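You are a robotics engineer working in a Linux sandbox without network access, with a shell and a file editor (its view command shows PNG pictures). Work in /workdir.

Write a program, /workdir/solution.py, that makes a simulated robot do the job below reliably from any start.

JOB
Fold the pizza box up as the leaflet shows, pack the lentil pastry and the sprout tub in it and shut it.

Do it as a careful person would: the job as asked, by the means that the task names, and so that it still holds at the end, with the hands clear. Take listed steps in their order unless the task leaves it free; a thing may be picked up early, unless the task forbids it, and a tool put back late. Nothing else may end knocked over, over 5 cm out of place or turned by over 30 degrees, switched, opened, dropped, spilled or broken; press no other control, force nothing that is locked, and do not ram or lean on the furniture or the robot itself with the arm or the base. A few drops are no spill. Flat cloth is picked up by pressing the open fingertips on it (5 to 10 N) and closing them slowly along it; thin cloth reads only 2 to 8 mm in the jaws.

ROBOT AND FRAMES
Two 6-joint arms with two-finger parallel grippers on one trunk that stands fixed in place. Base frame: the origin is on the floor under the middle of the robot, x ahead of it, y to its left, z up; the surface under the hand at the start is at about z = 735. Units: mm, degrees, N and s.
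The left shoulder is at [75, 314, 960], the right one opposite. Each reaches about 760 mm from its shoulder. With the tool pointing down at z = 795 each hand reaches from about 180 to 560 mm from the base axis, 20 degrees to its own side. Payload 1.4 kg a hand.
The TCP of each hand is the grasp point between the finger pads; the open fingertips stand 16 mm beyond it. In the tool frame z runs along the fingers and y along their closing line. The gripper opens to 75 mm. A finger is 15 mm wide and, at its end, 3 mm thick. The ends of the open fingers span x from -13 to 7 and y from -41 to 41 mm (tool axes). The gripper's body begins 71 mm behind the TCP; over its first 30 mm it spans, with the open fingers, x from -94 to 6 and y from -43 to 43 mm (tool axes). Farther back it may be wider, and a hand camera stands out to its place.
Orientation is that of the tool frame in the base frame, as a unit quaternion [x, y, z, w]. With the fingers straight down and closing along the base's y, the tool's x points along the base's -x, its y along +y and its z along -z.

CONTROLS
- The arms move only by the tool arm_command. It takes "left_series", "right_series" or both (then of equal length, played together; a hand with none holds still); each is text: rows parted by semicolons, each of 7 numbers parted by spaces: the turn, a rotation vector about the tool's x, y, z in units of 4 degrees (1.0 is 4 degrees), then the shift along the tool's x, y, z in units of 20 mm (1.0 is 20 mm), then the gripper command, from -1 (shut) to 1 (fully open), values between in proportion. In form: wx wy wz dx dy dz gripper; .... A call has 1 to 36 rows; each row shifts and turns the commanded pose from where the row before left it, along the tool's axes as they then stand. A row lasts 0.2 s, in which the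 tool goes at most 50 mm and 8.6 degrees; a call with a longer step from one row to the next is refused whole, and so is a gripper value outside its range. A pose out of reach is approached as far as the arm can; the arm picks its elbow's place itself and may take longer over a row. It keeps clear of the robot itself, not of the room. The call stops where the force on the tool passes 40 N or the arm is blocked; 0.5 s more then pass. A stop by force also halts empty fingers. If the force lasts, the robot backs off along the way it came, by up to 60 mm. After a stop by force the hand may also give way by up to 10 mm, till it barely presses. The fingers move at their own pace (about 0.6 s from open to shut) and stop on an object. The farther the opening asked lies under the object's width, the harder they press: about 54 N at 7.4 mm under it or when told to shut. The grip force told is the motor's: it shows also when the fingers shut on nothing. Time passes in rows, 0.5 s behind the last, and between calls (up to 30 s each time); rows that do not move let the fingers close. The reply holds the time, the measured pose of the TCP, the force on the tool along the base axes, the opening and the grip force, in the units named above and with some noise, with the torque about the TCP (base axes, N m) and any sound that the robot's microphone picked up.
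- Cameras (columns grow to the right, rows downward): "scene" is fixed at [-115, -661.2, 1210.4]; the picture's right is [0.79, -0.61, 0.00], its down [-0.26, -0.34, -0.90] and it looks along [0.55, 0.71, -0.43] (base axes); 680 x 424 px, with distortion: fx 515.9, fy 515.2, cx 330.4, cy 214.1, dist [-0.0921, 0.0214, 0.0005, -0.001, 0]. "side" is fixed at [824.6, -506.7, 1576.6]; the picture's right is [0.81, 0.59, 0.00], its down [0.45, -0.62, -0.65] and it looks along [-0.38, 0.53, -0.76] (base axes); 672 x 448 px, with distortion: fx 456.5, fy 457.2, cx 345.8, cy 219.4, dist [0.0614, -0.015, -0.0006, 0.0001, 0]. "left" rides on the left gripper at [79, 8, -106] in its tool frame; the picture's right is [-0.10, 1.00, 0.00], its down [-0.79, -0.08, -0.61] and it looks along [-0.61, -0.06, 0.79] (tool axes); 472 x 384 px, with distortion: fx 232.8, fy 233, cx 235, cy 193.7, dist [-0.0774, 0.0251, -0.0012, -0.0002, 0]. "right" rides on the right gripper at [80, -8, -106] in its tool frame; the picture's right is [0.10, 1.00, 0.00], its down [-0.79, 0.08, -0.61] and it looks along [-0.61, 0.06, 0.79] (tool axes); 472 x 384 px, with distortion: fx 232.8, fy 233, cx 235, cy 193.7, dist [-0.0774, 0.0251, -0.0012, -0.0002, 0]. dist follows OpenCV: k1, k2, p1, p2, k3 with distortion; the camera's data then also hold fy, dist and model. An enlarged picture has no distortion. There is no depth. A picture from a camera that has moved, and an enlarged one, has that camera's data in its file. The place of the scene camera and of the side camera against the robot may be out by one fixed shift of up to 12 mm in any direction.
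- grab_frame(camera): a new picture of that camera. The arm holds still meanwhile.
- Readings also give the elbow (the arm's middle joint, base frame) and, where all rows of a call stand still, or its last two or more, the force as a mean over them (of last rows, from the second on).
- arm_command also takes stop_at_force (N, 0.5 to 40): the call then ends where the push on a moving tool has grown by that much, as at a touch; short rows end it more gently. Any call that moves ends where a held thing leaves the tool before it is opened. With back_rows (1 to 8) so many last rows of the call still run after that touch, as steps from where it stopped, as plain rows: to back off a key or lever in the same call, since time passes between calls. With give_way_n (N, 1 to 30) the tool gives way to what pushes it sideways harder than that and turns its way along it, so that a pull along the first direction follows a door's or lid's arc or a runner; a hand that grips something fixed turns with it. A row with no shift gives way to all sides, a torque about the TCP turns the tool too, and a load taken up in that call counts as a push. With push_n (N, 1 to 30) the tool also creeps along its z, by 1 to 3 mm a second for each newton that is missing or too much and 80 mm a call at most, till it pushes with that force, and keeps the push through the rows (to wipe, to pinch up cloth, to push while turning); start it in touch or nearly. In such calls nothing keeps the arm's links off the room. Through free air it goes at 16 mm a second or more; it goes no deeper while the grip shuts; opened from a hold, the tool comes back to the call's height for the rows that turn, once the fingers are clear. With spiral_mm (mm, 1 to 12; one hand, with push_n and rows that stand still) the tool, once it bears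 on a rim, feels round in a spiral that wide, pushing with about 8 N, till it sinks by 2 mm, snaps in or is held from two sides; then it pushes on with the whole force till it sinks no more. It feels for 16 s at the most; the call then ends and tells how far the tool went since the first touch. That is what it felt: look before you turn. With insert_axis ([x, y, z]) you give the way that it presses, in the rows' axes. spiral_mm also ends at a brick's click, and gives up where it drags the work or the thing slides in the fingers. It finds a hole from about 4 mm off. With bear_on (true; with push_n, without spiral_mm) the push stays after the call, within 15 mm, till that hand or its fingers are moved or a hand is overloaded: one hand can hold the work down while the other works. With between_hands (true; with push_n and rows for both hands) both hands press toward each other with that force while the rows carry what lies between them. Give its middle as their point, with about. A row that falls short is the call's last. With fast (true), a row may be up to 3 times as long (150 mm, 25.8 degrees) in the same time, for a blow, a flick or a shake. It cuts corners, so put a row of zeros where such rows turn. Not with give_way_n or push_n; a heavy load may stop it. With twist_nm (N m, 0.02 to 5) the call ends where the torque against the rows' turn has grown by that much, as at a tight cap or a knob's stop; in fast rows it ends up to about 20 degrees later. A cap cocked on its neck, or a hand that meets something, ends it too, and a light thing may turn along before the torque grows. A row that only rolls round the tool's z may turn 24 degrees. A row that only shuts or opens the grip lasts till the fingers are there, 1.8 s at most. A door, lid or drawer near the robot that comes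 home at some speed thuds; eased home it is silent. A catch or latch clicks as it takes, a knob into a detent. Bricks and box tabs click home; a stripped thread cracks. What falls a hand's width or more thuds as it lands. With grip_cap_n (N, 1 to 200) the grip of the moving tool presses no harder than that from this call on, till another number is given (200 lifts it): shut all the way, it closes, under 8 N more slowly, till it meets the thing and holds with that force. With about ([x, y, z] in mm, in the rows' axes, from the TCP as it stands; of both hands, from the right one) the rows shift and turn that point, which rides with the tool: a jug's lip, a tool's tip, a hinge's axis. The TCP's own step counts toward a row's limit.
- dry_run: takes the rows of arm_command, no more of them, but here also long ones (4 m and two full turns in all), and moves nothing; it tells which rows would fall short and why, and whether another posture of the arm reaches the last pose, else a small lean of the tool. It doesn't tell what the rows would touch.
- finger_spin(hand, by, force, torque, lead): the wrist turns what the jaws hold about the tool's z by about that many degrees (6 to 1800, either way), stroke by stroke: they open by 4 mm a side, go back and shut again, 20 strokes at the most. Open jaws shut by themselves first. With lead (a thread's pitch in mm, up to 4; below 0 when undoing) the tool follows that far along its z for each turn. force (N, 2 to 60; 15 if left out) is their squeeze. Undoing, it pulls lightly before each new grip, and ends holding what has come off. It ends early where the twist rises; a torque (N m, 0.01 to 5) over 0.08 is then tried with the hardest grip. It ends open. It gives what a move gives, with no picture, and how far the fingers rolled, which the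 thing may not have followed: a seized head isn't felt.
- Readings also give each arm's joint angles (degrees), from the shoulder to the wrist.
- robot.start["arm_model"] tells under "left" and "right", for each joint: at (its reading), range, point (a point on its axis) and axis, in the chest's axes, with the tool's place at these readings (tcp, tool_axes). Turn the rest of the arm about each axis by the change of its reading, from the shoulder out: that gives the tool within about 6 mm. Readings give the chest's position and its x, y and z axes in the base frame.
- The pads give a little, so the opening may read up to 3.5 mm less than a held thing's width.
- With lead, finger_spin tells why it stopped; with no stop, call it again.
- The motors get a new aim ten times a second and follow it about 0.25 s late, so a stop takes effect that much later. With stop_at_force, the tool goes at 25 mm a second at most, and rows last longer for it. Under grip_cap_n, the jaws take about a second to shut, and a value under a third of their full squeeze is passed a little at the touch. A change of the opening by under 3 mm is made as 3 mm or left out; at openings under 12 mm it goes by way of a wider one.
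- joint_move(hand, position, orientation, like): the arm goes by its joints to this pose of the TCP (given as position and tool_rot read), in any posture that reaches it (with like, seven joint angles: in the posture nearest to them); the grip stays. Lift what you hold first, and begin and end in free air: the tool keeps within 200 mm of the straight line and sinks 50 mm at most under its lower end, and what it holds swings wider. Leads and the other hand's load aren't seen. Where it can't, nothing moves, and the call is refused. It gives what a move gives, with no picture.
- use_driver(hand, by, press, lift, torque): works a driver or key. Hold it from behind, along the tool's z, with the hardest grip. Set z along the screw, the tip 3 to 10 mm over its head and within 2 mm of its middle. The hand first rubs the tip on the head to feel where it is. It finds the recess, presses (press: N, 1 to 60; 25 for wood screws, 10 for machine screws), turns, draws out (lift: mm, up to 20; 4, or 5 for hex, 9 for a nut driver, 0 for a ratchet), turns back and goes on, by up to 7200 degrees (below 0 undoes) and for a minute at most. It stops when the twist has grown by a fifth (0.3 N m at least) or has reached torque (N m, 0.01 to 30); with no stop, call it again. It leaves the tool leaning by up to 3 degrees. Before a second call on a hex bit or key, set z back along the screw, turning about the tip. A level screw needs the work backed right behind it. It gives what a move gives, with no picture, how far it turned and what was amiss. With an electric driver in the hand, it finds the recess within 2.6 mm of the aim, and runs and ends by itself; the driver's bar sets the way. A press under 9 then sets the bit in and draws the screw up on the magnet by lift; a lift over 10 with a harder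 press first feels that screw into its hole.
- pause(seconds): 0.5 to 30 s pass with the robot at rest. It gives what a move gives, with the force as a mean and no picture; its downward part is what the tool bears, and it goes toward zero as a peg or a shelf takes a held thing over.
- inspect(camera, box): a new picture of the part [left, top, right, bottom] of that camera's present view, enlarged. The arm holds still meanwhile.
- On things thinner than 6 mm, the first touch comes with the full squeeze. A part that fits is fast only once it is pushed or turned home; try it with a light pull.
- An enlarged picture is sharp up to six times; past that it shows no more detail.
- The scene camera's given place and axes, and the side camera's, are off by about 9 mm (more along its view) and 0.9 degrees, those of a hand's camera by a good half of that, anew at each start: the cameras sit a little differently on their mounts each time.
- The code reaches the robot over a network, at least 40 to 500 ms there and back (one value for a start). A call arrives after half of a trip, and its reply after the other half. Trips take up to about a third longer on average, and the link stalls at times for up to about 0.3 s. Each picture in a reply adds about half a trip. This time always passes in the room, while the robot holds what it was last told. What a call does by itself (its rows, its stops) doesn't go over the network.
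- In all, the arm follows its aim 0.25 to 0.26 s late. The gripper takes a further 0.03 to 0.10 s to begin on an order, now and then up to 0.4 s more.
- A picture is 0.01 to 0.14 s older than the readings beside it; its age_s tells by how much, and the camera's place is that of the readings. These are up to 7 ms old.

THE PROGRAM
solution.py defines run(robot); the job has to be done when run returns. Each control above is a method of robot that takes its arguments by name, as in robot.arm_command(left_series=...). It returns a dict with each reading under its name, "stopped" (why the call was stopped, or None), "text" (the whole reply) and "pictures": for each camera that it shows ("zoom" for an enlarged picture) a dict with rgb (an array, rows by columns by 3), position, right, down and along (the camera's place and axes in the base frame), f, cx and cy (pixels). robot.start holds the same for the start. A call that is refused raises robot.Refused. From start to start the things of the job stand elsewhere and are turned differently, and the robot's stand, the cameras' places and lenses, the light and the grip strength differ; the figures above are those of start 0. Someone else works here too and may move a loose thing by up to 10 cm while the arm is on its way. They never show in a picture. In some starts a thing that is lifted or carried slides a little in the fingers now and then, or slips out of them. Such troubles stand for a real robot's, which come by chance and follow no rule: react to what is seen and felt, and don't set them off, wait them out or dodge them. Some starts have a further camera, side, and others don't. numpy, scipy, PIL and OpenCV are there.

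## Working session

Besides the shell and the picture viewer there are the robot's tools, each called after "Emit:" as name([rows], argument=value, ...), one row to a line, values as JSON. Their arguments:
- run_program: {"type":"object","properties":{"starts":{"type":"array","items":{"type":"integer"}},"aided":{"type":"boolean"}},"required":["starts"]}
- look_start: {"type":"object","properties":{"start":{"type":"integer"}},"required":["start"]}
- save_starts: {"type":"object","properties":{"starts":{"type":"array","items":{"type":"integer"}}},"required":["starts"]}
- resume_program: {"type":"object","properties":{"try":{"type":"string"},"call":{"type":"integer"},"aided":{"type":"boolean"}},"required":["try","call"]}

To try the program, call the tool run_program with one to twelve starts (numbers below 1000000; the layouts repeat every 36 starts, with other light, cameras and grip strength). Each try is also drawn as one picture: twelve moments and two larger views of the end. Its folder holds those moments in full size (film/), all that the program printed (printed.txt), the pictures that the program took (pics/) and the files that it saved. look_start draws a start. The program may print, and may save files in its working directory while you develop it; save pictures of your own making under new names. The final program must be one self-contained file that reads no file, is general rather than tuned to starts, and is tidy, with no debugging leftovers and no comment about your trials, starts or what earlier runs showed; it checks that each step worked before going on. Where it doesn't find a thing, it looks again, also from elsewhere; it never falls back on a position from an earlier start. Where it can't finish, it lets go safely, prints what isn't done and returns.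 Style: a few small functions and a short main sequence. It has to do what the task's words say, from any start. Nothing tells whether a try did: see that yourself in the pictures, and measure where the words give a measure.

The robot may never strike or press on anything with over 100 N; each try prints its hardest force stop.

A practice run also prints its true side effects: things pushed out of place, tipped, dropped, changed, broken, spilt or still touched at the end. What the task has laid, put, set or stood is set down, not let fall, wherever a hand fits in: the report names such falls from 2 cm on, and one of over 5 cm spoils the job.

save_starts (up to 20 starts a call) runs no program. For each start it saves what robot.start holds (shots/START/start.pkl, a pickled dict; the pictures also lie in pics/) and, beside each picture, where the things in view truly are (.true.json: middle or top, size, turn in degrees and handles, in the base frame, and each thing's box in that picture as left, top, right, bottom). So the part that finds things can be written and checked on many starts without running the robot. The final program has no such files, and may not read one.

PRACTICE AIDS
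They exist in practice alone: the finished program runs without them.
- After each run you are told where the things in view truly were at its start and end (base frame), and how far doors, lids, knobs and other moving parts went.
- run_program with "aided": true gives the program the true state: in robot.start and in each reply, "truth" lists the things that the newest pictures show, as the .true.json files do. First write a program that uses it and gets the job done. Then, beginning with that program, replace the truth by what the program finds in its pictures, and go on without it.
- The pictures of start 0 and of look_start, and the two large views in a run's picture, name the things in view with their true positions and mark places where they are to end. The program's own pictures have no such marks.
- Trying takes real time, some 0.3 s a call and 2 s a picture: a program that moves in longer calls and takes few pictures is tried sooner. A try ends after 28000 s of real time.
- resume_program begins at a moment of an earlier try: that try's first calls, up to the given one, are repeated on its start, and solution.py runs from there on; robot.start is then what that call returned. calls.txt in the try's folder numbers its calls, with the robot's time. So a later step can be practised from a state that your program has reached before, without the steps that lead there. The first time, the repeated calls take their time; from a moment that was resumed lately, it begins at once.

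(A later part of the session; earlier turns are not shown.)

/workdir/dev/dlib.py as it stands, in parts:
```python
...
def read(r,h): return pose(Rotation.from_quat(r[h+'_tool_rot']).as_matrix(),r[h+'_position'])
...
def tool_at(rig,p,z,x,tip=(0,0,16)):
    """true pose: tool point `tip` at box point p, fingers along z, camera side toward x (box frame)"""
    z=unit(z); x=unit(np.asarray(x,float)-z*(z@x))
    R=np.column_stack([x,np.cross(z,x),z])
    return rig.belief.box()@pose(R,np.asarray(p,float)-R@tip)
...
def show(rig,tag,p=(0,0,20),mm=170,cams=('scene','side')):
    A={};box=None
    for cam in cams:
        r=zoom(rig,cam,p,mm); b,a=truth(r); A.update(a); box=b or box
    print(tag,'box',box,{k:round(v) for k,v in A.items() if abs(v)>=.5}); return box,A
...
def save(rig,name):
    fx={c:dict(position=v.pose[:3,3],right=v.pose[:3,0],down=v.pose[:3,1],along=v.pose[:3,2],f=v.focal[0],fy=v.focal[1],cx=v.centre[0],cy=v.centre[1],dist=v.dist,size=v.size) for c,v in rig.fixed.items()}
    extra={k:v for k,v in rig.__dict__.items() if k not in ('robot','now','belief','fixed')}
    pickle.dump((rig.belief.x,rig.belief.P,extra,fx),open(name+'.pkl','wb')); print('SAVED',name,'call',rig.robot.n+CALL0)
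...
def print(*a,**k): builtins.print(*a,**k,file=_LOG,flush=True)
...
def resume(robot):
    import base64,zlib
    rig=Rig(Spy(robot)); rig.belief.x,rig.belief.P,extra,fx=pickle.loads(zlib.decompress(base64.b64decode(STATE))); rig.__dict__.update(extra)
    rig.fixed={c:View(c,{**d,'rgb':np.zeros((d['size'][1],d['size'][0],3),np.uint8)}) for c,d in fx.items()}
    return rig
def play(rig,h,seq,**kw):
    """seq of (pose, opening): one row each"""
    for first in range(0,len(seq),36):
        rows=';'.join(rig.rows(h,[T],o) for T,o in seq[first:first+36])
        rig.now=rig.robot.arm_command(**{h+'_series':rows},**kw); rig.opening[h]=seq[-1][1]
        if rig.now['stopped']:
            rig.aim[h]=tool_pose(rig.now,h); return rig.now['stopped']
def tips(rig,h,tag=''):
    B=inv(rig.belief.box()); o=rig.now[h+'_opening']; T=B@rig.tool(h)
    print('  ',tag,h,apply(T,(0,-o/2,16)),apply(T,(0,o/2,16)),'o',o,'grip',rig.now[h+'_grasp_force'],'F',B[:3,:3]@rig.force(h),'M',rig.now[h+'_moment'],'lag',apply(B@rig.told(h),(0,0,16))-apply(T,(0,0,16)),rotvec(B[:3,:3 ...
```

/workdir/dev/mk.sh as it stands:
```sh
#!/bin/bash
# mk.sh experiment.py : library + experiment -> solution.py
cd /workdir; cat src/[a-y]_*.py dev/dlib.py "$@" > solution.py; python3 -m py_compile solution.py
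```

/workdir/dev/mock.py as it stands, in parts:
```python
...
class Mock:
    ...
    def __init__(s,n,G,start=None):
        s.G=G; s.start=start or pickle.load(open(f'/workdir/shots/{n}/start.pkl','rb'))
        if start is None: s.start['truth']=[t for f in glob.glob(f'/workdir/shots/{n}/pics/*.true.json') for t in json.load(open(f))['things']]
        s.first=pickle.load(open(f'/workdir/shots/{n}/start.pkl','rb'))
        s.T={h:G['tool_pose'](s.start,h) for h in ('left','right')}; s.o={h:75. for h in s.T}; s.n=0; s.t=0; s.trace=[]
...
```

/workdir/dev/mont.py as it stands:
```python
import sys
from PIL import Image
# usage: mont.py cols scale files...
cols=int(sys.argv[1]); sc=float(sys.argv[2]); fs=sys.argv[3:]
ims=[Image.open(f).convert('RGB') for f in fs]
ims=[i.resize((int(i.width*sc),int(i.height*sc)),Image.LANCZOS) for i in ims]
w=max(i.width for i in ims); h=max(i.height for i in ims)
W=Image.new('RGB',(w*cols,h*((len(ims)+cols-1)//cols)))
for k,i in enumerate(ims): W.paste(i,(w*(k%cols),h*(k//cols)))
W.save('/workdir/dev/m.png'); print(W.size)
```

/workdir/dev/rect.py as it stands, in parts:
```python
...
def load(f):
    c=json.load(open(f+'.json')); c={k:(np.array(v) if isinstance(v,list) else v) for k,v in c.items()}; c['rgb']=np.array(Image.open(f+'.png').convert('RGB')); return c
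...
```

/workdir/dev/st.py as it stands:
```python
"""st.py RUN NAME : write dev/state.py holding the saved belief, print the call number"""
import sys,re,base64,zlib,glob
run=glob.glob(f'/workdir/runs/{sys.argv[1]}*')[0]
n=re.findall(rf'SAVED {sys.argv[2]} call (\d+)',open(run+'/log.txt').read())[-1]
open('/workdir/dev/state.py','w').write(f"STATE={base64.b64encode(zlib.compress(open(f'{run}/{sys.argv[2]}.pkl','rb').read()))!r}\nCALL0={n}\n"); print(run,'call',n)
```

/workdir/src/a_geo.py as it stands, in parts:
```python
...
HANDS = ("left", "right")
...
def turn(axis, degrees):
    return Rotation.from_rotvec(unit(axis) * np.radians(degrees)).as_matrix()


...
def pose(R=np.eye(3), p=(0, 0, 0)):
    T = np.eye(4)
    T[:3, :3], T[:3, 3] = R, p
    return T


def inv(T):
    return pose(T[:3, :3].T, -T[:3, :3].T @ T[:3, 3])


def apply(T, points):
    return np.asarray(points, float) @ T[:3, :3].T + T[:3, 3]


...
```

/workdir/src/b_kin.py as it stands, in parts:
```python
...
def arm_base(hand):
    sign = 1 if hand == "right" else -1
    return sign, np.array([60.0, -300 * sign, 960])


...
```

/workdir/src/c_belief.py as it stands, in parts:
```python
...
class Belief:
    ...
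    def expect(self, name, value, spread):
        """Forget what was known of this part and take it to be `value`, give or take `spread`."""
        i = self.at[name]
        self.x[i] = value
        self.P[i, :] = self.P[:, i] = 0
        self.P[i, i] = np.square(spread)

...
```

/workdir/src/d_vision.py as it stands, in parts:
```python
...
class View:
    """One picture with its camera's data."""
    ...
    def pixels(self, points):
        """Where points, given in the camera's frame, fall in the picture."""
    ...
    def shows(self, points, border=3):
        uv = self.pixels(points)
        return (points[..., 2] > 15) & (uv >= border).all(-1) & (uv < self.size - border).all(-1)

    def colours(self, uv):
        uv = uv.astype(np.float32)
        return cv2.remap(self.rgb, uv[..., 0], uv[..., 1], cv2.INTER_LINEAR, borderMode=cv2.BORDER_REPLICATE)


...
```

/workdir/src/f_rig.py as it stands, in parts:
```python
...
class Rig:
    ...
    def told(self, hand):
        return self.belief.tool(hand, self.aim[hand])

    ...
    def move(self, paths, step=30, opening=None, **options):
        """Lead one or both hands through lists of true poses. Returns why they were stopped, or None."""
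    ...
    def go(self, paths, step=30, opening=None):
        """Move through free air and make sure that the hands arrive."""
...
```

View /workdir/start0/pics/000_side.png

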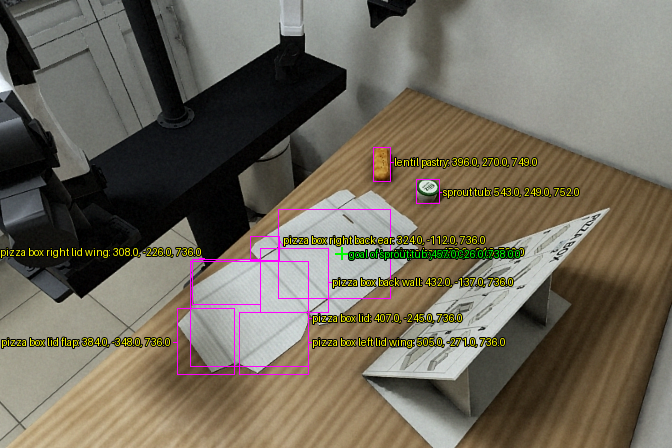

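```bash
cd /workdir; python3 - <<'E'
import json,glob
f=sorted(glob.glob('shots/32/pics/*side.true.json'))[0]
d=json.load(open(f))
for t in d['things']: print({k:v for k,v in t.items() if k not in ('box',)})
E
cat runs/013_start32/log.txt; cat runs/013_start32/printed.txt | head -30
```

```text
{'name': 'pizza box', 'centre': [417.0, -25.0, 736.0], 'size': [173.0, 183.0, 3.0], 'yaw': 175.0, 'tilt': 0, 'foot_top_z': [735.0, 738.0]}
{'name': 'lentil pastry', 'centre': [325.0, 228.0, 749.0], 'size': [116.0, 44.0, 29.0], 'yaw': -87.0, 'tilt': 0, 'foot_top_z': [735.0, 764.0]}
{'name': 'pizza box inside', 'top': [417.0, -26.0, 738.0], 'size': [146.0, 146.0], 'yaw': 175.0}
{'name': 'sprout tub', 'centre': [452.0, 219.0, 752.0], 'size': [56.0, 56.0, 34.0], 'yaw': -93.0, 'tilt': 0, 'foot_top_z': [735.0, 769.0]}
{'name': 'pizza box right back ear', 'centre': [297.0, -129.0, 736.0], 'handles': [[299.0, -150.0, 736.0]], 'moves': 'turns', 'axis': [-1.0, 0.09, 0.0], 'pivot': [299.0, -102.0, 736.0], 'now': 0.0, 'shut_open': [90.0, 0.0]}
{'name': 'pizza box right side', 'centre': [307.0, -14.0, 736.0], 'moves': 'turns', 'axis': [0.09, 1.0, 0.0], 'pivot': [331.0, -17.0, 736.0], 'now': 0.0, 'shut_open': [90.0, 0.0]}
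{'name': 'pizza box back wall', 'centre': [407.0, -140.0, 736.0], 'moves': 'turns', 'axis': [-1.0, 0.09, 0.0], 'pivot': [409.0, -116.0, 736.0], 'now': -0.0, 'shut_open': [90.0, 0.0]}
{'name': 'pizza box right lid wing', 'centre': [296.0, -244.0, 736.0], 'handles': [[282.0, -253.0, 736.0]], 'moves': 'turns', 'axis': [0.09, 1.0, 0.0], 'pivot': [315.0, -242.0, 736.0], 'now': 0.0, 'shut_open': [90.0, 0.0]}
{'name': 'pizza box right front ear', 'centre': [318.0, 102.0, 736.0], 'handles': [[325.0, 125.0, 736.0]], 'moves': 'turns', 'axis': [1.0, -0.09, 0.0], 'pivot': [315.0, 73.0, 736.0], 'now': -0.0, 'shut_open': [90.0, 0.0]}
{'name': 'pizza box inner wall', 'centre': [433.0, 145.0, 736.0], 'handles': [[435.0, 160.0, 736.0]], 'moves': 'turns', 'axis': [1.0, -0.09, 0.0], 'pivot': [431.0, 121.0, 736.0], 'now': 0.0, 'shut_open': [90.0, 0.0]}
{'name': 'pizza box lid', 'centre': [396.0, -250.0, 736.0], 'moves': 'turns', 'axis': [-1.0, 0.09, 0.0], 'pivot': [404.0, -164.0, 736.0], 'now': 0.0, 'shut_open': [90.0, 0.0]}
{'name': 'pizza box front wall', 'centre': [428.0, 91.0, 736.0], 'moves': 'turns', 'axis': [1.0, -0.09, 0.0], 'pivot': [426.0, 66.0, 736.0], 'now': -0.0, 'shut_open': [90.0, 0.0]}
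{'name': 'pizza box wall top', 'centre': [431.0, 118.0, 736.0], 'moves': 'turns', 'axis': [1.0, -0.09, 0.0], 'pivot': [430.0, 114.0, 736.0], 'now': -0.0, 'shut_open': [90.0, 0.0]}
{'name': 'pizza box left back ear', 'centre': [517.0, -150.0, 736.0], 'handles': [[505.0, -169.0, 736.0]], 'moves': 'turns', 'axis': [-1.0, 0.09, 0.0], 'pivot': [520.0, -123.0, 736.0], 'now': 0.0, 'shut_open': [90.0, 0.0]}
{'name': 'pizza box left side', 'centre': [528.0, -35.0, 736.0], 'moves': 'turns', 'axis': [-0.09, -1.0, 0.0], 'pivot': [504.0, -33.0, 736.0], 'now': 0.0, 'shut_open': [90.0, 0.0]}
{'name': 'pizza box left lid wing', 'centre': [496.0, -263.0, 736.0], 'handles': [[509.0, -275.0, 736.0]], 'moves': 'turns', 'axis': [-0.09, -1.0, 0.0], 'pivot': [478.0, -258.0, 736.0], 'now': 0.0, 'shut_open': [90.0, 0.0]}
    right [-63.2  -9.1   9.5] [-138.1   -9.6    7.1] o 74.9 grip 0.0 F [0.  0.8 0.4] M [0.02, 0.0, 0.0] lag [-0.8 -0.7  0.4] [-0.2 -0.2 -0.4]
SAVED over call 26
   press right [-63.6  -9.5   2. ] [-138.5  -10.    -0.2] o 74.9 grip 0.0 F [-0.3 -0.6 15.5] M [0.1, 0.46, -0.02] lag [-0.4 -0.3 -5.2] [-0.1 -0.2 -0.4]
press box [418.0, -25.0, -5.0, 736.0, 0] {}
   closed right [-68.   -9.8   1.9] [-134.5  -10.1   -0.2] o 66.6 grip 4.5 F [-0.7  1.2 14.3] M [0.13, 0.0, -0.03] lag [-0.2 -0.1 -5.2] [ 0.2 -0.2 -0.2]
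closed box [415.0, -25.0, -5.0, 736.0, 0] {}
   tilt right [-67.9 -10.2   2.4] [-133.2  -10.3   11.7] o 65.9 grip 0.0 F [-2.6  0.5  9.9] M [0.02, -0.34, 0.04] lag [-0.1  0.3 -4.5] [ 0.1 -0.1 -0.2]
tilt box [415.0, -25.0, -5.0, 736.0, 0] {}
   tilt right [-70.5 -10.5   3.4] [-125.9  -10.6   23.9] o 59.0 grip 0.0 F [-2.  -2.7  9.5] M [0.05, -0.3, 0.01] lag [ 2.   0.5 -5.4] [ 0.  -0.3 -0.1]
tilt box [414.0, -24.0, -5.0, 736.0, 0] {}
   tilt right [-73.2 -11.    4.1] [-115.6  -10.9   25.6] o 47.5 grip 0.2 F [-2.9 -1.1 10.6] M [0.08, -0.27, 0.09] lag [ 2.8  0.9 -6.3] [ 0.3 -0.9  0.1]
tilt box [412.0, -24.0, -5.0, 736.0, 0] {}
   tilt right [-76.6 -10.8   2.3] [-100.4  -10.8    3.8] o 23.8 grip 0.0 F [-0.5  4.4 11.5] M [0.07, -0.2, 0.0] lag [ 4.5  0.8 -4.6] [ 0.1 -1.5  0. ]
tilt box [408.0, -24.0, -4.0, 736.0, 0] {}
```

```bash
cd /workdir; python3 dev/mont.py 3 0.6 runs/013_start32/pics/{036,039,043,037,040,044}_zoom.png
```

```text
(1224, 536)
```

View /workdir/dev/m.png

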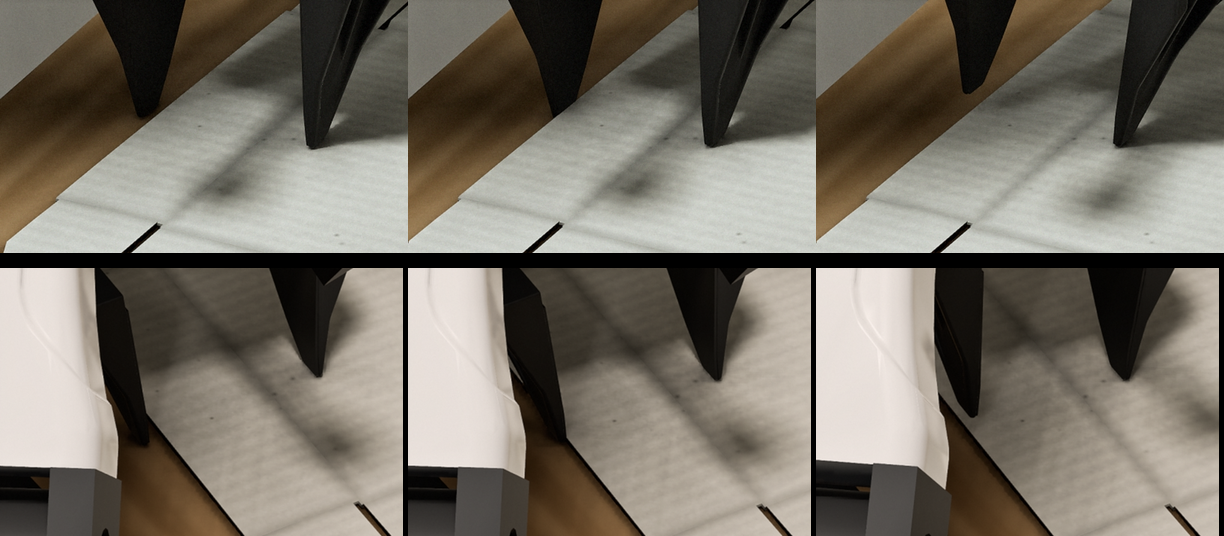

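```bash
cd /workdir; python3 dev/st.py 013 over; cat > dev/e6.py <<'E'
def run(robot):
    rig=resume(robot); b=rig.belief
    h='right'
    def T(ax,az,tilt,o):
        t=np.radians(tilt)
        return tool_at(rig,(ax,-10,az),(-np.sin(t),0,-np.cos(t)),(0,-1,0),tip=(0,-o/2,16))
    rig.move({h:[T(-64,-3,-2,75)]},step=4); tips(rig,h,'press')
    play(rig,h,[(T(-64,-3,-2,75),0)]*2,grip_cap_n=10); tips(rig,h,'closed'); show(rig,'closed',(-110,-10,10),80)
    for t in (0,2,4,6,9,12,16,20):
        o=rig.now[h+'_opening']
        play(rig,h,[(T(-68,-3,t,o),0)]*2); tips(rig,h,'tilt'); show(rig,'tilt %d'%t,(-110,-10,10),80,cams=('scene',))
E
dev/mk.sh dev/state.py dev/e6.py
```

```text
/workdir/runs/013_start32 call 26
```

Emit:
resume_program(try="013_start32", call=26, aided=true)

```text
start 32: the program ran to its end; ended at 61 s after 20 calls; force stops 0; side effects: pie box is still touched; picture: runs/014_start32/film.png
truly, at the start (base frame, mm): pizza box middle [417.0, -25.0, 736.0], turned 175.0 degrees; lentil pastry middle [325.0, 228.0, 749.0], turned -87.0 degrees; pizza box inside top [417.0, -26.0, 738.0], turned 175.0 degrees; sprout tub middle [452.0, 219.0, 752.0], turned -93.0 degrees; pizza box right back ear middle [297.0, -129.0, 736.0], turned to 0.0 degrees (shut 90.0, open 0.0); pizza box right side middle [307.0, -14.0, 736.0], turned to 0.0 degrees (shut 90.0, open 0.0); pizza box back wall middle [407.0, -140.0, 736.0], turned to -0.0 degrees (shut 90.0, open 0.0); pizza box right lid wing middle [296.0, -244.0, 736.0], turned to 0.0 degrees (shut 90.0, open 0.0); pizza box right front ear middle [318.0, 102.0, 736.0], turned to -0.0 degrees (shut 90.0, open 0.0); pizza box inner wall middle [433.0, 145.0, 736.0], turned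 to 0.0 degrees (shut 90.0, open 0.0); pizza box lid middle [396.0, -250.0, 736.0], turned to 0.0 degrees (shut 90.0, open 0.0); pizza box front wall middle [428.0, 91.0, 736.0], turned to -0.0 degrees (shut 90.0, open 0.0); pizza box wall top middle [431.0, 118.0, 736.0], turned to -0.0 degrees (shut 90.0, open 0.0); pizza box left back ear middle [517.0, -150.0, 736.0], turned to 0.0 degrees (shut 90.0, open 0.0); pizza box left side middle [528.0, -35.0, 736.0], turned to 0.0 degrees (shut 90.0, open 0.0); pizza box left lid wing middle [496.0, -263.0, 736.0], turned to 0.0 degrees (shut 90.0, open 0.0)
truly, at the end (base frame, mm): pizza box middle [407.0, -24.0, 736.0], turned 176.0 degrees; lentil pastry middle [325.0, 228.0, 749.0], turned -87.0 degrees; pizza box inside top [407.0, -25.0, 738.0], turned 176.0 degrees; sprout tub middle [452.0, 219.0, 752.0], turned -93.0 degrees; pizza box right side middle [297.0, -15.0, 737.0], turned to 0.1 degrees (shut 90.0, open 0.0); pizza box right back ear middle [289.0, -130.0, 737.0], turned to 0.1 degrees (shut 90.0, open 0.0); pizza box back wall middle [399.0, -139.0, 736.0], turned to 0.0 degrees (shut 90.0, open 0.0); pizza box right front ear middle [306.0, 102.0, 737.0], turned to 0.0 degrees (shut 90.0, open 0.0); pizza box front wall middle [416.0, 92.0, 737.0], turned to 0.0 degrees (shut 90.0, open 0.0); pizza box wall top middle [418.0, 119.0, 737.0], turned to -0.0 degrees (shut 90.0, open 0.0); pizza box left side middle [518.0, -32.0, 737.0], turned to 0.0 degrees (shut 90.0, open 0.0); pizza box inner wall middle [420.0, 146.0, 737.0], turned to -0.0 degrees (shut 90.0, open 0.0); pizza box left back ear middle [509.0, -147.0, 737.0], turned to 0.1 degrees (shut 90.0, open 0.0); pizza box left front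 ear middle [527.0, 85.0, 737.0], turned to 0.0 degrees (shut 90.0, open 0.0); pizza box right lid wing middle [290.0, -245.0, 737.0], turned to 0.0 degrees (shut 90.0, open 0.0); pizza box lid middle [390.0, -249.0, 737.0], turned to -0.0 degrees (shut 90.0, open 0.0)
truly, parts that move: pizza box right back ear turns from 90 (shut) to 0 (open) degrees: 0 at the start, 0 to 0.1 on the way, 0.1 at the end; pizza box right side turns from 90 (shut) to 0 (open) degrees: 0 at the start, 0 to 7.7 on the way, 0.1 at the end; pizza box back wall turns from 90 (shut) to 0 (open) degrees: -0 at the start, -0 to 0.1 on the way, 0 at the end; pizza box right lid wing turns from 90 (shut) to 0 (open) degrees: 0 at the start, 0 to 0 on the way, 0 at the end; pizza box right front ear turns from 90 (shut) to 0 (open) degrees: -0 at the start, -0 to -0 on the way, 0 at the end; pizza box inner wall turns from 90 (shut) to 0 (open) degrees: 0 at the start, 0 to 0 on the way, -0 at the end; pizza box lid turns from 90 (shut) to 0 (open) degrees: 0 at the start, -0.1 to 0 on the way, -0 at the end; pizza box front wall turns from 90 (shut) to 0 (open) degrees: -0 at the start, -0 to -0 on the way, 0 at the end
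```

```bash
cd /workdir; cat $(ls -d runs/* | tail -1)/log.txt
```

```text
   press right [-63.7  -9.3   1.9] [-138.6   -9.8   -0.3] o 74.9 grip 0.0 F [-0.3  0.4 14.9] M [0.1, 0.44, -0.05] lag [-0.3 -0.5 -5.1] [-0.1 -0.2 -0.4]
   closed right [-68.6  -9.9   1.8] [-134.5  -10.1   -0.2] o 65.9 grip 7.8 F [-1.5  2.8 13.7] M [0.01, -0.12, 0.07] lag [ 0.1  0.  -5.1] [ 0.1 -0.2 -0.2]
closed box [415.0, -25.0, -5.0, 736.0, 0] {}
   tilt right [-68.1 -10.2   1.4] [-134.   -10.5    1.3] o 65.9 grip 7.3 F [-4.8  0.9 13.7] M [0.09, -0.55, 0.14] lag [ 0.1  0.3 -4.3] [ 0.5  0.1 -0.2]
tilt 0 box [415.0, -25.0, -5.0, 736.0, 0] {'near': 2}
   tilt right [-68.7 -10.    2. ] [-134.1  -10.2    4. ] o 65.5 grip 6.6 F [-3.8 -0.4 12.8] M [0.02, -0.5, 0.12] lag [ 0.5  0.1 -4.8] [ 0.4  0.2 -0.2]
tilt 2 box [415.0, -25.0, -5.0, 736.0, 0] {'near': 5}
   tilt right [-68.4 -10.1   1.9] [-133.8  -10.5    6.3] o 65.5 grip 6.0 F [-4.2  0.7 12.5] M [0.05, -0.59, 0.13] lag [ 0.4  0.3 -4.8] [ 0.4  0.1 -0.3]
tilt 4 box [415.0, -25.0, -5.0, 736.0, 0] {'near': 8}
   tilt right [-73.2 -10.    2.2] [-121.6  -10.1    7. ] o 48.6 grip 0.0 F [-0.9  2.8 11.1] M [0.01, -0.31, 0.05] lag [-3.1  0.1 -4.2] [ 0.1  0.3 -0.1]
tilt 6 box [414.0, -25.0, -5.0, 736.0, 0] {}
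   tilt right [-76.4 -10.2   2.5] [-105.9  -10.3    7.4] o 29.9 grip 0.0 F [-2.7 -0.8 10.9] M [0.02, -0.28, 0.08] lag [-0.8  0.2 -4.2] [ 0.  -0.4 -0.2]
tilt 9 box [411.0, -24.0, -5.0, 736.0, 0] {}
   tilt right [-84.1 -10.1   3.3] [-84.1 -10.1   3.3] o 0.0 grip 6.2 F [-1.4  0.1  7.4] M [0.0, 0.03, 0.02] lag [ 1.4  0.1 -3.2] [ 0.2 -0.7 -0.4]
tilt 12 box [407.0, -23.0, -4.0, 736.0, 0] {}
   tilt right [-80.9 -10.7   3.3] [-80.9 -10.7   3.3] o 0.0 grip 6.1 F [-4.5 -0.7  6.1] M [0.05, 0.04, -0.05] lag [12.9  0.7 -6.3] [ 0.1 -3.5  1. ]
tilt 16 box [407.0, -24.0, -4.0, 736.0, 0] {}
   tilt right [-80.7 -10.8   3.9] [-80.7 -10.8   3.9] o 0.0 grip 6.3 F [-4.5 -0.6  5.1] M [0.07, 0.07, -0.02] lag [12.7  0.8 -6.9] [ 0.3 -3.4  1.1]
tilt 20 box [407.0, -24.0, -4.0, 736.0, 0] {}
```

```bash
cd /workdir; cat > dev/e6.py <<'E'
def run(robot):
    rig=resume(robot); b=rig.belief
    h='right'
    def T(ax,az,tilt,o):
        t=np.radians(tilt)
        return tool_at(rig,(ax,-10,az),(-np.sin(t),0,-np.cos(t)),(0,-1,0),tip=(0,-o/2,16))
    for cap,dz,seqs in ((18,-8,((0,2,4),(6,8),(10,12),(15,18))),(18,-8,((0,2,4,6,8,10,12,14,16),)),(30,-10,((0,2,4,6,8,10,12,14,16),(19,22,25)))):
        print('cap',cap)
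        rig.move({h:[T(-63,dz,-2,75)]},step=4); tips(rig,h,'press')
        play(rig,h,[(T(-63,dz,-2,75),0)]*2,grip_cap_n=cap); tips(rig,h,'closed')
        for seq in seqs:
            o=rig.now[h+'_opening']
            play(rig,h,[(T(-68,dz,t,o),0) for t in seq]); tips(rig,h,'tilt'); box,A=show(rig,'tilt %d'%seq[-1],(-110,-10,10),80,cams=('scene',))
            if A.get('near',0)<2: break
        rig.move({h:[pose(p=(0,0,3))@rig.told(h)]},opening={h:75})
        rig.move({h:[T(-64,50,-2,75)]})
        box,A=show(rig,'free',(-110,-10,10),80,cams=('scene',)); b.expect('box',box[:3],[.5,.5,.4])
        if A['near']>3: break
        rig.go({h:[T(-63,10,-2,75)]})
E
dev/mk.sh dev/state.py dev/e6.py
```

```text
(no output)
```

Emit:
resume_program(try="013_start32", call=26, aided=true)

```text
start 32: the program ran to its end; ended at 60 s after 13 calls; force stops 0; side effects: none; picture: runs/015_start32/film.png
truly, at the start (base frame, mm): pizza box middle [417.0, -25.0, 736.0], turned 175.0 degrees; lentil pastry middle [325.0, 228.0, 749.0], turned -87.0 degrees; pizza box inside top [417.0, -26.0, 738.0], turned 175.0 degrees; sprout tub middle [452.0, 219.0, 752.0], turned -93.0 degrees; pizza box right back ear middle [297.0, -129.0, 736.0], turned to 0.0 degrees (shut 90.0, open 0.0); pizza box right side middle [307.0, -14.0, 736.0], turned to 0.0 degrees (shut 90.0, open 0.0); pizza box back wall middle [407.0, -140.0, 736.0], turned to -0.0 degrees (shut 90.0, open 0.0); pizza box right lid wing middle [296.0, -244.0, 736.0], turned to 0.0 degrees (shut 90.0, open 0.0); pizza box right front ear middle [318.0, 102.0, 736.0], turned to -0.0 degrees (shut 90.0, open 0.0); pizza box inner wall middle [433.0, 145.0, 736.0], turned to 0.0 degrees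 (shut 90.0, open 0.0); pizza box lid middle [396.0, -250.0, 736.0], turned to 0.0 degrees (shut 90.0, open 0.0); pizza box front wall middle [428.0, 91.0, 736.0], turned to -0.0 degrees (shut 90.0, open 0.0); pizza box wall top middle [431.0, 118.0, 736.0], turned to -0.0 degrees (shut 90.0, open 0.0); pizza box left back ear middle [517.0, -150.0, 736.0], turned to 0.0 degrees (shut 90.0, open 0.0); pizza box left side middle [528.0, -35.0, 736.0], turned to 0.0 degrees (shut 90.0, open 0.0); pizza box left lid wing middle [496.0, -263.0, 736.0], turned to 0.0 degrees (shut 90.0, open 0.0)
truly, at the end (base frame, mm): pizza box middle [415.0, -26.0, 736.0], turned 175.0 degrees; lentil pastry middle [325.0, 228.0, 749.0], turned -87.0 degrees; pizza box inside top [415.0, -27.0, 738.0], turned 175.0 degrees; sprout tub middle [452.0, 219.0, 752.0], turned -93.0 degrees; pizza box right side middle [305.0, -16.0, 738.0], turned to 3.8 degrees (shut 90.0, open 0.0); pizza box right back ear middle [295.0, -131.0, 738.0], turned to 0.2 degrees (shut 90.0, open 0.0); pizza box right front ear middle [315.0, 101.0, 738.0], turned to 0.0 degrees (shut 90.0, open 0.0); pizza box back wall middle [405.0, -141.0, 737.0], turned to 0.0 degrees (shut 90.0, open 0.0); pizza box front wall middle [425.0, 90.0, 737.0], turned to 0.1 degrees (shut 90.0, open 0.0); pizza box wall top middle [427.0, 117.0, 737.0], turned to -0.0 degrees (shut 90.0, open 0.0); pizza box inner wall middle [429.0, 144.0, 737.0], turned to -0.0 degrees (shut 90.0, open 0.0); pizza box left side middle [525.0, -35.0, 737.0], turned to 0.0 degrees (shut 90.0, open 0.0); pizza box right lid wing middle [295.0, -246.0, 737.0], turned to 0.0 degrees (shut 90.0, open 0.0); pizza box left back ear middle [515.0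, -150.0, 737.0], turned to 0.0 degrees (shut 90.0, open 0.0); pizza box lid middle [396.0, -251.0, 737.0], turned to -0.0 degrees (shut 90.0, open 0.0); pizza box left front ear middle [535.0, 82.0, 737.0], turned to 0.1 degrees (shut 90.0, open 0.0)
truly, parts that move: pizza box right back ear turns from 90 (shut) to 0 (open) degrees: 0 at the start, 0 to 0.2 on the way, 0.2 at the end; pizza box right side turns from 90 (shut) to 0 (open) degrees: 0 at the start, 0 to 18.6 on the way, 3.8 at the end; pizza box back wall turns from 90 (shut) to 0 (open) degrees: -0 at the start, -0 to 0.1 on the way, 0 at the end; pizza box right lid wing turns from 90 (shut) to 0 (open) degrees: 0 at the start, 0 to 0 on the way, 0 at the end; pizza box right front ear turns from 90 (shut) to 0 (open) degrees: -0 at the start, -0 to -0 on the way, 0 at the end; pizza box inner wall turns from 90 (shut) to 0 (open) degrees: 0 at the start, 0 to 0 on the way, -0 at the end; pizza box lid turns from 90 (shut) to 0 (open) degrees: 0 at the start, -0.1 to 0 on the way, -0 at the end; pizza box front wall turns from 90 (shut) to 0 (open) degrees: -0 at the start, -0 to 0.1 on the way, 0.1 at the end
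```

```bash
cd /workdir; cat $(ls -d runs/* | tail -1)/log.txt
```

```text
cap 18
   press right [-63.5  -9.8   1.3] [-138.4  -10.3   -0.9] o 74.9 grip 0.0 F [ 2.1  4.  20.3] M [0.14, 0.64, -0.13] lag [ 0.5  0.1 -9.5] [ 0.  -0.3 -0.4]
   closed right [-68.8 -11.    0.9] [-134.3  -11.    -1. ] o 65.5 grip 14.3 F [-4.4  1.4 20.1] M [0.17, -0.42, 0.09] lag [ 1.1  1.  -9.3] [ 0.3 -0.3 -0. ]
   tilt right [-69.1 -10.6   0.9] [-134.1  -10.8    5.3] o 65.2 grip 15.3 F [-5.1  0.3 19.4] M [0.1, -0.85, 0.11] lag [ 0.9  0.7 -8.8] [ 0.9  0.1 -0.2]
tilt 4 box [415.0, -25.0, -5.0, 736.0, 0] {'near': 8}
   tilt right [-70.2 -11.    1.5] [-133.2  -11.    10.4] o 63.7 grip 14.2 F [-3.6  2.5 17.6] M [-0.01, -0.76, 0.15] lag [ 1.4  1.  -9.4] [ 0.6  0.  -0.1]
tilt 8 box [415.0, -25.0, -5.0, 736.0, 0] {'near': 13}
   tilt right [-75.6 -11.8   2. ] [-131.7  -11.    14.9] o 57.6 grip 10.6 F [-0.6  5.1 16. ] M [0.01, -0.68, 0.18] lag [ 4.5  1.4 -9.8] [ 0.7 -0.9  0.6]
tilt 12 box [415.0, -25.0, -5.0, 736.0, 0] {'near': 18}
   tilt right [-84.3 -11.6   3.6] [-114.5  -11.4   14.2] o 32.0 grip 0.0 F [4.3 3.7 7.3] M [-0.01, -0.06, 0.01] lag [ 4.   1.5 -8. ] [ 0.4 -1.4  0.4]
tilt 18 box [413.0, -24.0, -5.0, 736.0, 0] {'near': 4}
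free box [415.0, -26.0, -5.0, 736.0, 0] {'near': 4}
```

```bash
cd /workdir; cat > dev/lay.py <<'E'
import json,glob,numpy as np
exec(open('src/a_geo.py').read()); exec(open('src/b_kin.py').read())
np.set_printoptions(precision=0,suppress=True,linewidth=200)
L={}
for n in range(36):
    T={}
    for f in glob.glob(f'shots/{n}/pics/*.true.json'):
        for t in json.load(open(f))['things']: T[t['name']]=t
    b=T['pizza box']; B=pose(turn(Z,b['yaw']-180),(*b['centre'][:2],735)); L[n]=(B,T)
if __name__=='__main__':
  for n,(B,T) in L.items():
    I=inv(B); b=T['pizza box']
    print(n,b['centre'][:2],round(b['yaw']%360-180),'L',apply(I,arm_base('left')[1])[:2],'R',apply(I,arm_base('right')[1])[:2],'pastry',apply(I,T['lentil pastry']['centre'])[:2],round((T['lentil pastry']['yaw']-b['yaw'])%180),'tub',apply(I,T['sprout tub']['centre'])[:2],[k for k in T if not k.startswith(('pizza','lentil','sprout'))])
E
python3 dev/lay.py; cat dev/rect.py
```

```text
0 [458.0, -24.0] -13 L [-461.  226.] R [-326. -358.] pastry [-127.  273.] 136 tub [ 21. 285.] []
1 [508.0, -192.0] -3 L [-473.  468.] R [-442. -131.] pastry [-66. 329.] 105 tub [ 36. 270.] []
2 [405.0, -171.0] -7 L [-400.  425.] R [-327. -170.] pastry [-79. 256.] 105 tub [ 19. 299.] []
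3 [443.0, -20.0] 3 L [-366.  340.] R [-397. -260.] pastry [-111.  272.] 58 tub [ 46. 268.] []
4 [452.0, -78.0] -1 L [-399.  371.] R [-388. -229.] pastry [-105.  262.] 112 tub [ 47. 301.] []
5 [515.0, -180.0] -2 L [-471.  464.] R [-451. -136.] pastry [-123.  298.] 88 tub [ 45. 322.] []
6 [447.0, -69.0] -11 L [-450.  288.] R [-336. -301.] pastry [-139.  249.] 83 tub [-31. 284.] []
7 [469.0, -141.0] -19 L [-530.  284.] R [-335. -283.] pastry [-177.  240.] 109 tub [-41. 255.] []
8 [459.0, -26.0] -3 L [-416.  305.] R [-384. -295.] pastry [-55. 283.] 80 tub [ 77. 278.] []
9 [395.0, -236.0] 10 L [-237.  586.] R [-341.   -5.] pastry [-66. 342.] 61 tub [103. 291.] []
10 [408.0, -42.0] 9 L [-290.  392.] R [-384. -200.] pastry [-41. 304.] 106 tub [110. 274.] []
11 [462.0, -93.0] -5 L [-435.  356.] R [-382. -241.] pastry [-135.  293.] 80 tub [ 34. 278.] []
12 [501.0, -88.0] 12 L [-351.  471.] R [-475. -116.] pastry [ -5. 321.] 102 tub [150. 223.] []
13 [473.0, -244.0] -6 L [-468.  498.] R [-405.  -99.] pastry [-150.  265.] 123 tub [ 37. 320.] []
14 [383.0, -71.0] 13 L [-231.  434.] R [-366. -150.] pastry [-31. 325.] 105 tub [ 74. 240.] []
15 [456.0, -83.0] -8 L [-445.  324.] R [-362. -270.] pastry [-105.  298.] 81 tub [ 43. 262.] []
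16 [442.0, -81.0] 11 L [-302.  447.] R [-417. -142.] pastry [-29. 328.] 95 tub [110. 261.] []
17 [444.0, -94.0] 12 L [-294.  465.] R [-418. -122.] pastry [-55. 319.] 57 tub [ 64. 264.] []
18 [476.0, -174.0] 9 L [-337.  533.] R [-431.  -59.] pastry [-31. 267.] 97 tub [ 95. 251.] []
19 [367.0, -239.0] 1 L [-298.  544.] R [-308.  -56.] pastry [-93. 276.] 78 tub [ 38. 302.] []
20 [457.0, -226.0] -2 L [-415.  512.] R [-394.  -88.] pastry [-107.  256.] 70 tub [ 77. 275.] []
21 [474.0, -83.0] -20 L [-520.  218.] R [-315. -346.] pastry [-157.  265.] 104 tub [-35. 311.] []
22 [409.0, -186.0] -3 L [-374.  467.] R [-343. -132.] pastry [-119.  304.] 124 tub [ 35. 263.] []
23 [477.0, -187.0] 2 L [-400.  501.] R [-421.  -98.] pastry [-58. 280.] 81 tub [ 91. 303.] []
24 [463.0, -129.0] -18 L [-516.  283.] R [-330. -287.] pastry [-180.  222.] 81 tub [-30. 312.] []
25 [452.0, -132.0] 2 L [-377.  445.] R [-398. -154.] pastry [-71. 293.] 88 tub [ 69. 285.] []
26 [457.0, -185.0] 6 L [-344.  524.] R [-407.  -73.] pastry [-78. 286.] 73 tub [ 95. 301.] []
27 [489.0, -32.0] 2 L [-417.  347.] R [-438. -253.] pastry [-113.  324.] 97 tub [ 22. 295.] []
28 [421.0, -85.0] 7 L [-311.  426.] R [-385. -169.] pastry [-65. 316.] 94 tub [ 99. 274.] []
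29 [430.0, -190.0] 2 L [-353.  503.] R [-374.  -97.] pastry [-102.  285.] 61 tub [ 41. 284.] []
30 [457.0, -28.0] -2 L [-408.  314.] R [-387. -286.] pastry [-59. 301.] 74 tub [ 66. 283.] []
31 [528.0, -180.0] -9 L [-537.  401.] R [-443. -192.] pastry [-119.  273.] 73 tub [ -4. 320.] []
32 [417.0, -25.0] -5 L [-384.  293.] R [-332. -305.] pastry [-114.  244.] 98 tub [ 14. 246.] []
33 [432.0, -132.0] -3 L [-394.  412.] R [-363. -187.] pastry [-104.  285.] 109 tub [ 15. 294.] []
34 [409.0, -45.0] 8 L [-298.  390.] R [-381. -204.] pastry [-15. 310.] 91 tub [ 86. 287.] []
35 [425.0, -177.0] 7 L [-304.  518.] R [-377.  -78.] pastry [-57. 273.] 61 tub [ 78. 295.] []
import numpy as np, json, cv2
from PIL import Image
def load(f):
    c=json.load(open(f+'.json')); c={k:(np.array(v) if isinstance(v,list) else v) for k,v in c.items()}; c['rgb']=np.array(Image.open(f+'.png').convert('RGB')); return c
def proj(c,P):
    d=P-c['position']; z=d@c['along']; return np.stack([c['cx']+c['f']*(d@c['right'])/z,c['cy']+c['f']*(d@c['down'])/z],-1)
a=np.radians(-1.3); R=np.array([[np.cos(a),-np.sin(a),0],[np.sin(a),np.cos(a),0],[0,0,1]])
s=3
ys=np.arange(-380,220,1/s); xs=np.arange(-160,160,1/s)
Y,X=np.meshgrid(ys,xs)
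P=np.stack([X,Y,0*X+3],-1)@R.T+[452,-78,735]
out=np.zeros(X.shape+(3,),np.uint8)
for n,lo,hi in (('001',40,999),('002',-140,40),('003',-999,-140)):
    c=load(f'runs/005_start4/pics/{n}_zoom'); uv=proj(c,P).astype(np.float32)
    im=cv2.remap(c['rgb'],uv[...,0],uv[...,1],cv2.INTER_CUBIC); m=(Y>=lo)&(Y<hi); out[m]=im[m]
for y in range(-350,220,50): cv2.line(out,(int((y+380)*s),0),(int((y+380)*s),15),(255,0,0)); cv2.putText(out,str(y),(int((y+380)*s),30),0,.5,(255,0,0))
for x in range(-150,160,50): cv2.line(out,(0,int((x+160)*s)),(15,int((x+160)*s)),(255,0,0)); cv2.putText(out,str(x),(15,int((x+160)*s)),0,.5,(255,0,0))
Image.fromarray(out).save('dev/m.png')
```

```bash
cd /workdir; cat > dev/top.py <<'E'
import sys,pickle
for f in ('a_geo','b_kin','c_belief','d_vision'): exec(open(f'src/{f}.py').read())
import importlib.util
sys.path.insert(0,'dev'); import lay
ims=[]
for n in map(int,sys.argv[1:]):
    s=pickle.load(open(f'shots/{n}/start.pkl','rb')); v=View('side',s['pictures']['side'])
    sc=.33; xs=np.arange(900,0,-1/sc); ys=np.arange(600,-800,-1/sc)
    Yy,Xx=np.meshgrid(ys,xs); P=apply(inv(v.pose),np.stack([Xx,Yy,0*Xx+735],-1))
    im=np.uint8(v.colours(v.pixels(P))*v.shows(P)[...,None]).copy()
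    for h in HANDS:
        b=arm_base(h)[1]; c=(int((600-b[1])*sc),int((900-b[0])*sc)); cv2.circle(im,c,int(500*sc),(0,0,255),1); cv2.circle(im,c,4,(255,0,0),-1)
    cv2.putText(im,str(n),(5,20),0,.7,(255,255,0),2); ims.append(im)
W=np.vstack([np.hstack(ims[i:i+3]) for i in range(0,len(ims),3)])
cv2.imwrite('dev/m.png',W[...,::-1])
E
python3 dev/top.py 1 7 9 12 13 19 21 31 32
```

```text
(no output)
```

View /workdir/dev/m.png

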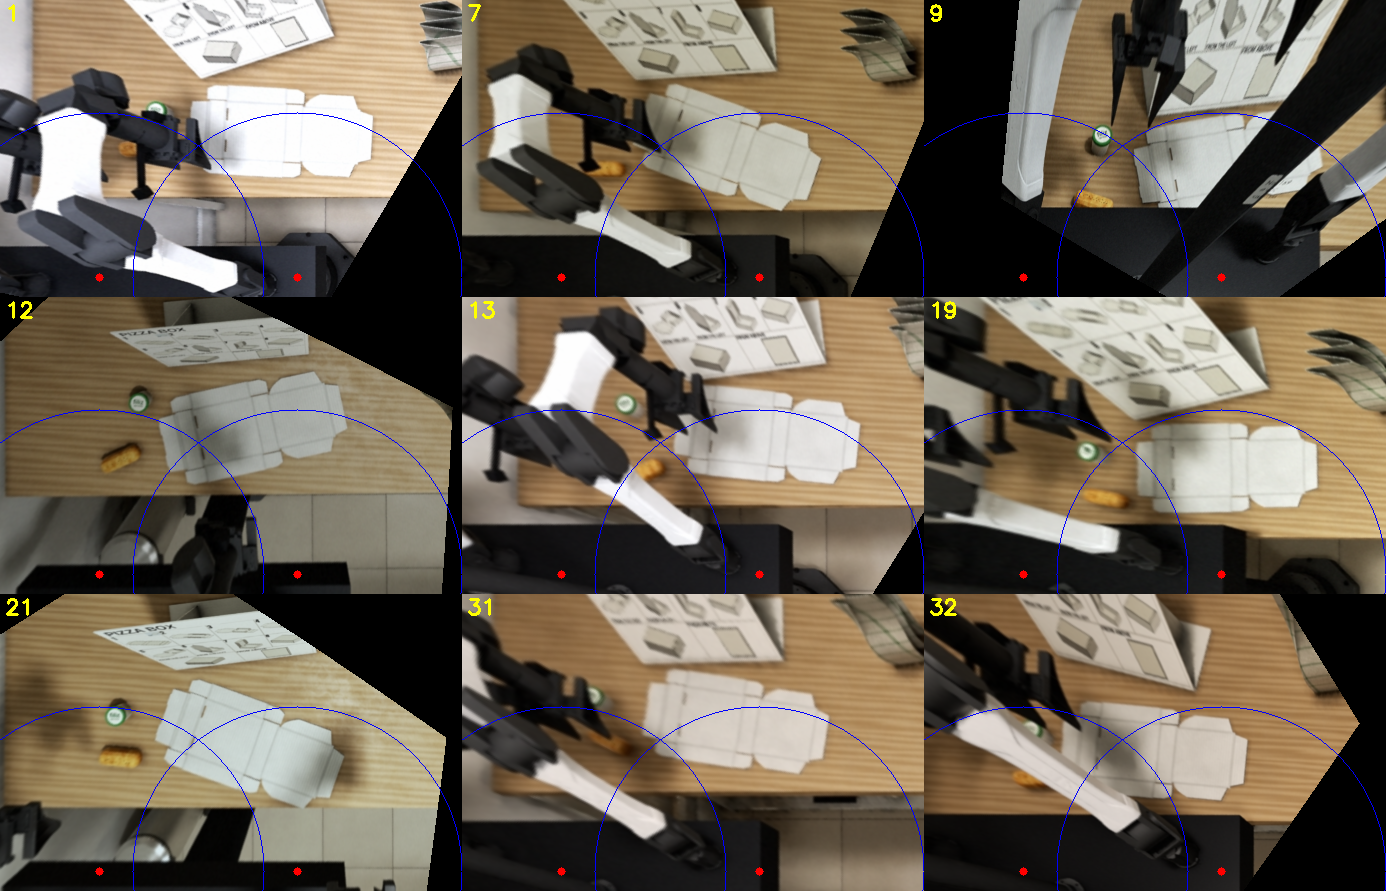

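```bash
cd /workdir; cat > dev/e7.py <<'E'
def stroke(a,th0,th1,n=8,L=48.2):
    """(tilt, opening) so that the edge stays on one spot of the pushing finger"""
    def E(th): return np.array([a+L*np.cos(np.radians(th)),L*np.sin(np.radians(th))-2.8])
    s=E(th0)[1]+ (2.0 if th0==0 else 0)
    out=[]
    for th in np.linspace(th0,th1,n+1):
        e=E(th); o=np.sqrt(e@e-s*s); out.append((np.degrees(np.arctan2(e[1],e[0])-np.arctan2(s,o)),o))
    return out
def run(robot):
    rig=resume(robot); b=rig.belief
    h='right'; dz=-10
    def T(ax,az,tilt,o):
        t=np.radians(tilt)
        return tool_at(rig,(ax,-10,az),(-np.sin(t),0,-np.cos(t)),(0,-1,0),tip=(0,-o/2,16))
    th=0
    for k,gain in enumerate((32,42,50)):
        S=stroke(20,th,th+gain); print(np.array(S).T)
        t0,o0=S[0]; ow=min(75,o0+9); ax=-66.5
        rig.go({h:[T(ax,12,t0,ow)]},opening={h:ow})
        rig.move({h:[T(ax,dz,t0,ow)]},step=6); tips(rig,h,'press')
        play(rig,h,[(T(ax,dz,t0,(ow+o0)/2),0),(T(ax,dz,t0,o0),0)],grip_cap_n=15); tips(rig,h,'closed')
        play(rig,h,[(T(ax,dz,t,o),0) for t,o in S[1:]]); tips(rig,h,'tilt'); box,A=show(rig,'tilt',(-110,-10,10),80,cams=('scene',))
        t,o=S[-1]; o1=rig.now[h+'_opening']+7
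        play(rig,h,[(T(ax,dz,t,o),o1),(T(ax,4,t,o),o1),(T(ax,12,t,o),o1)])
        box,A=show(rig,'free',(-110,-10,10),80,cams=('scene',)); b.expect('box',box[:3],[.5,.5,.4]); th=A['near']
        if th<5: break
    save(rig,'near')
E
dev/mk.sh dev/state.py dev/e7.py
```

```text
(no output)
```

Emit:
resume_program(try="013_start32", call=26, aided=true)

```text
start 32: the program ran to its end; ended at 67 s after 21 calls; force stops 0; side effects: none; picture: runs/016_start32/film.png
truly, at the start (base frame, mm): pizza box middle [417.0, -25.0, 736.0], turned 175.0 degrees; lentil pastry middle [325.0, 228.0, 749.0], turned -87.0 degrees; pizza box inside top [417.0, -26.0, 738.0], turned 175.0 degrees; sprout tub middle [452.0, 219.0, 752.0], turned -93.0 degrees; pizza box right back ear middle [297.0, -129.0, 736.0], turned to 0.0 degrees (shut 90.0, open 0.0); pizza box right side middle [307.0, -14.0, 736.0], turned to 0.0 degrees (shut 90.0, open 0.0); pizza box back wall middle [407.0, -140.0, 736.0], turned to -0.0 degrees (shut 90.0, open 0.0); pizza box right lid wing middle [296.0, -244.0, 736.0], turned to 0.0 degrees (shut 90.0, open 0.0); pizza box right front ear middle [318.0, 102.0, 736.0], turned to -0.0 degrees (shut 90.0, open 0.0); pizza box inner wall middle [433.0, 145.0, 736.0], turned to 0.0 degrees (shut 90.0, open 0.0); pizza box lid middle [396.0, -250.0, 736.0], turned to 0.0 degrees (shut 90.0, open 0.0); pizza box front wall middle [428.0, 91.0, 736.0], turned to -0.0 degrees (shut 90.0, open 0.0); pizza box wall top middle [431.0, 118.0, 736.0], turned to -0.0 degrees (shut 90.0, open 0.0); pizza box left back ear middle [517.0, -150.0, 736.0], turned to 0.0 degrees (shut 90.0, open 0.0); pizza box left side middle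 [528.0, -35.0, 736.0], turned to 0.0 degrees (shut 90.0, open 0.0); pizza box left lid wing middle [496.0, -263.0, 736.0], turned to 0.0 degrees (shut 90.0, open 0.0)
truly, at the end (base frame, mm): pizza box middle [403.0, -25.0, 736.0], turned 176.0 degrees; lentil pastry middle [325.0, 228.0, 749.0], turned -87.0 degrees; pizza box inside top [403.0, -26.0, 738.0], turned 176.0 degrees; sprout tub middle [452.0, 219.0, 752.0], turned -93.0 degrees; pizza box right side middle [294.0, -17.0, 744.0], turned to 17.1 degrees (shut 90.0, open 0.0); pizza box right back ear middle [286.0, -132.0, 744.0], turned to 0.1 degrees (shut 90.0, open 0.0); pizza box right front ear middle [303.0, 100.0, 744.0], turned to 0.0 degrees (shut 90.0, open 0.0); pizza box back wall middle [395.0, -140.0, 737.0], turned to 0.0 degrees (shut 90.0, open 0.0); pizza box front wall middle [412.0, 91.0, 737.0], turned to 0.0 degrees (shut 90.0, open 0.0); pizza box wall top middle [414.0, 118.0, 737.0], turned to -0.0 degrees (shut 90.0, open 0.0); pizza box left side middle [514.0, -33.0, 737.0], turned to 0.1 degrees (shut 90.0, open 0.0); pizza box inner wall middle [415.0, 145.0, 737.0], turned to -0.0 degrees (shut 90.0, open 0.0); pizza box right lid wing middle [286.0, -246.0, 737.0], turned to 0.0 degrees (shut 90.0, open 0.0); pizza box left back ear middle [505.0, -148.0, 737.0], turned to 0.2 degrees (shut 90.0, open 0.0); pizza box lid middle [387.0, -250.0, 737.0], turned to -0.0 degrees (shut 90.0, open 0.0); pizza box left front ear middle [522.0, 84.0, 737.0], turned to 0.0 degrees (shut 90.0, open 0.0)
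truly, parts that move: pizza box right back ear turns from 90 (shut) to 0 (open) degrees: 0 at the start, 0 to 0.1 on the way, 0.1 at the end; pizza box right side turns from 90 (shut) to 0 (open) degrees: 0 at the start, 0 to 17.1 on the way, 17.1 at the end; pizza box back wall turns from 90 (shut) to 0 (open) degrees: -0 at the start, -0 to 0.1 on the way, 0 at the end; pizza box right lid wing turns from 90 (shut) to 0 (open) degrees: 0 at the start, 0 to 0 on the way, 0 at the end; pizza box right front ear turns from 90 (shut) to 0 (open) degrees: -0 at the start, -0 to -0 on the way, 0 at the end; pizza box inner wall turns from 90 (shut) to 0 (open) degrees: 0 at the start, 0 to 0 on the way, -0 at the end; pizza box lid turns from 90 (shut) to 0 (open) degrees: 0 at the start, -0.1 to 0 on the way, -0 at the end; pizza box front wall turns from 90 (shut) to 0 (open) degrees: -0 at the start, -0 to -0 on the way, 0 at the end
```

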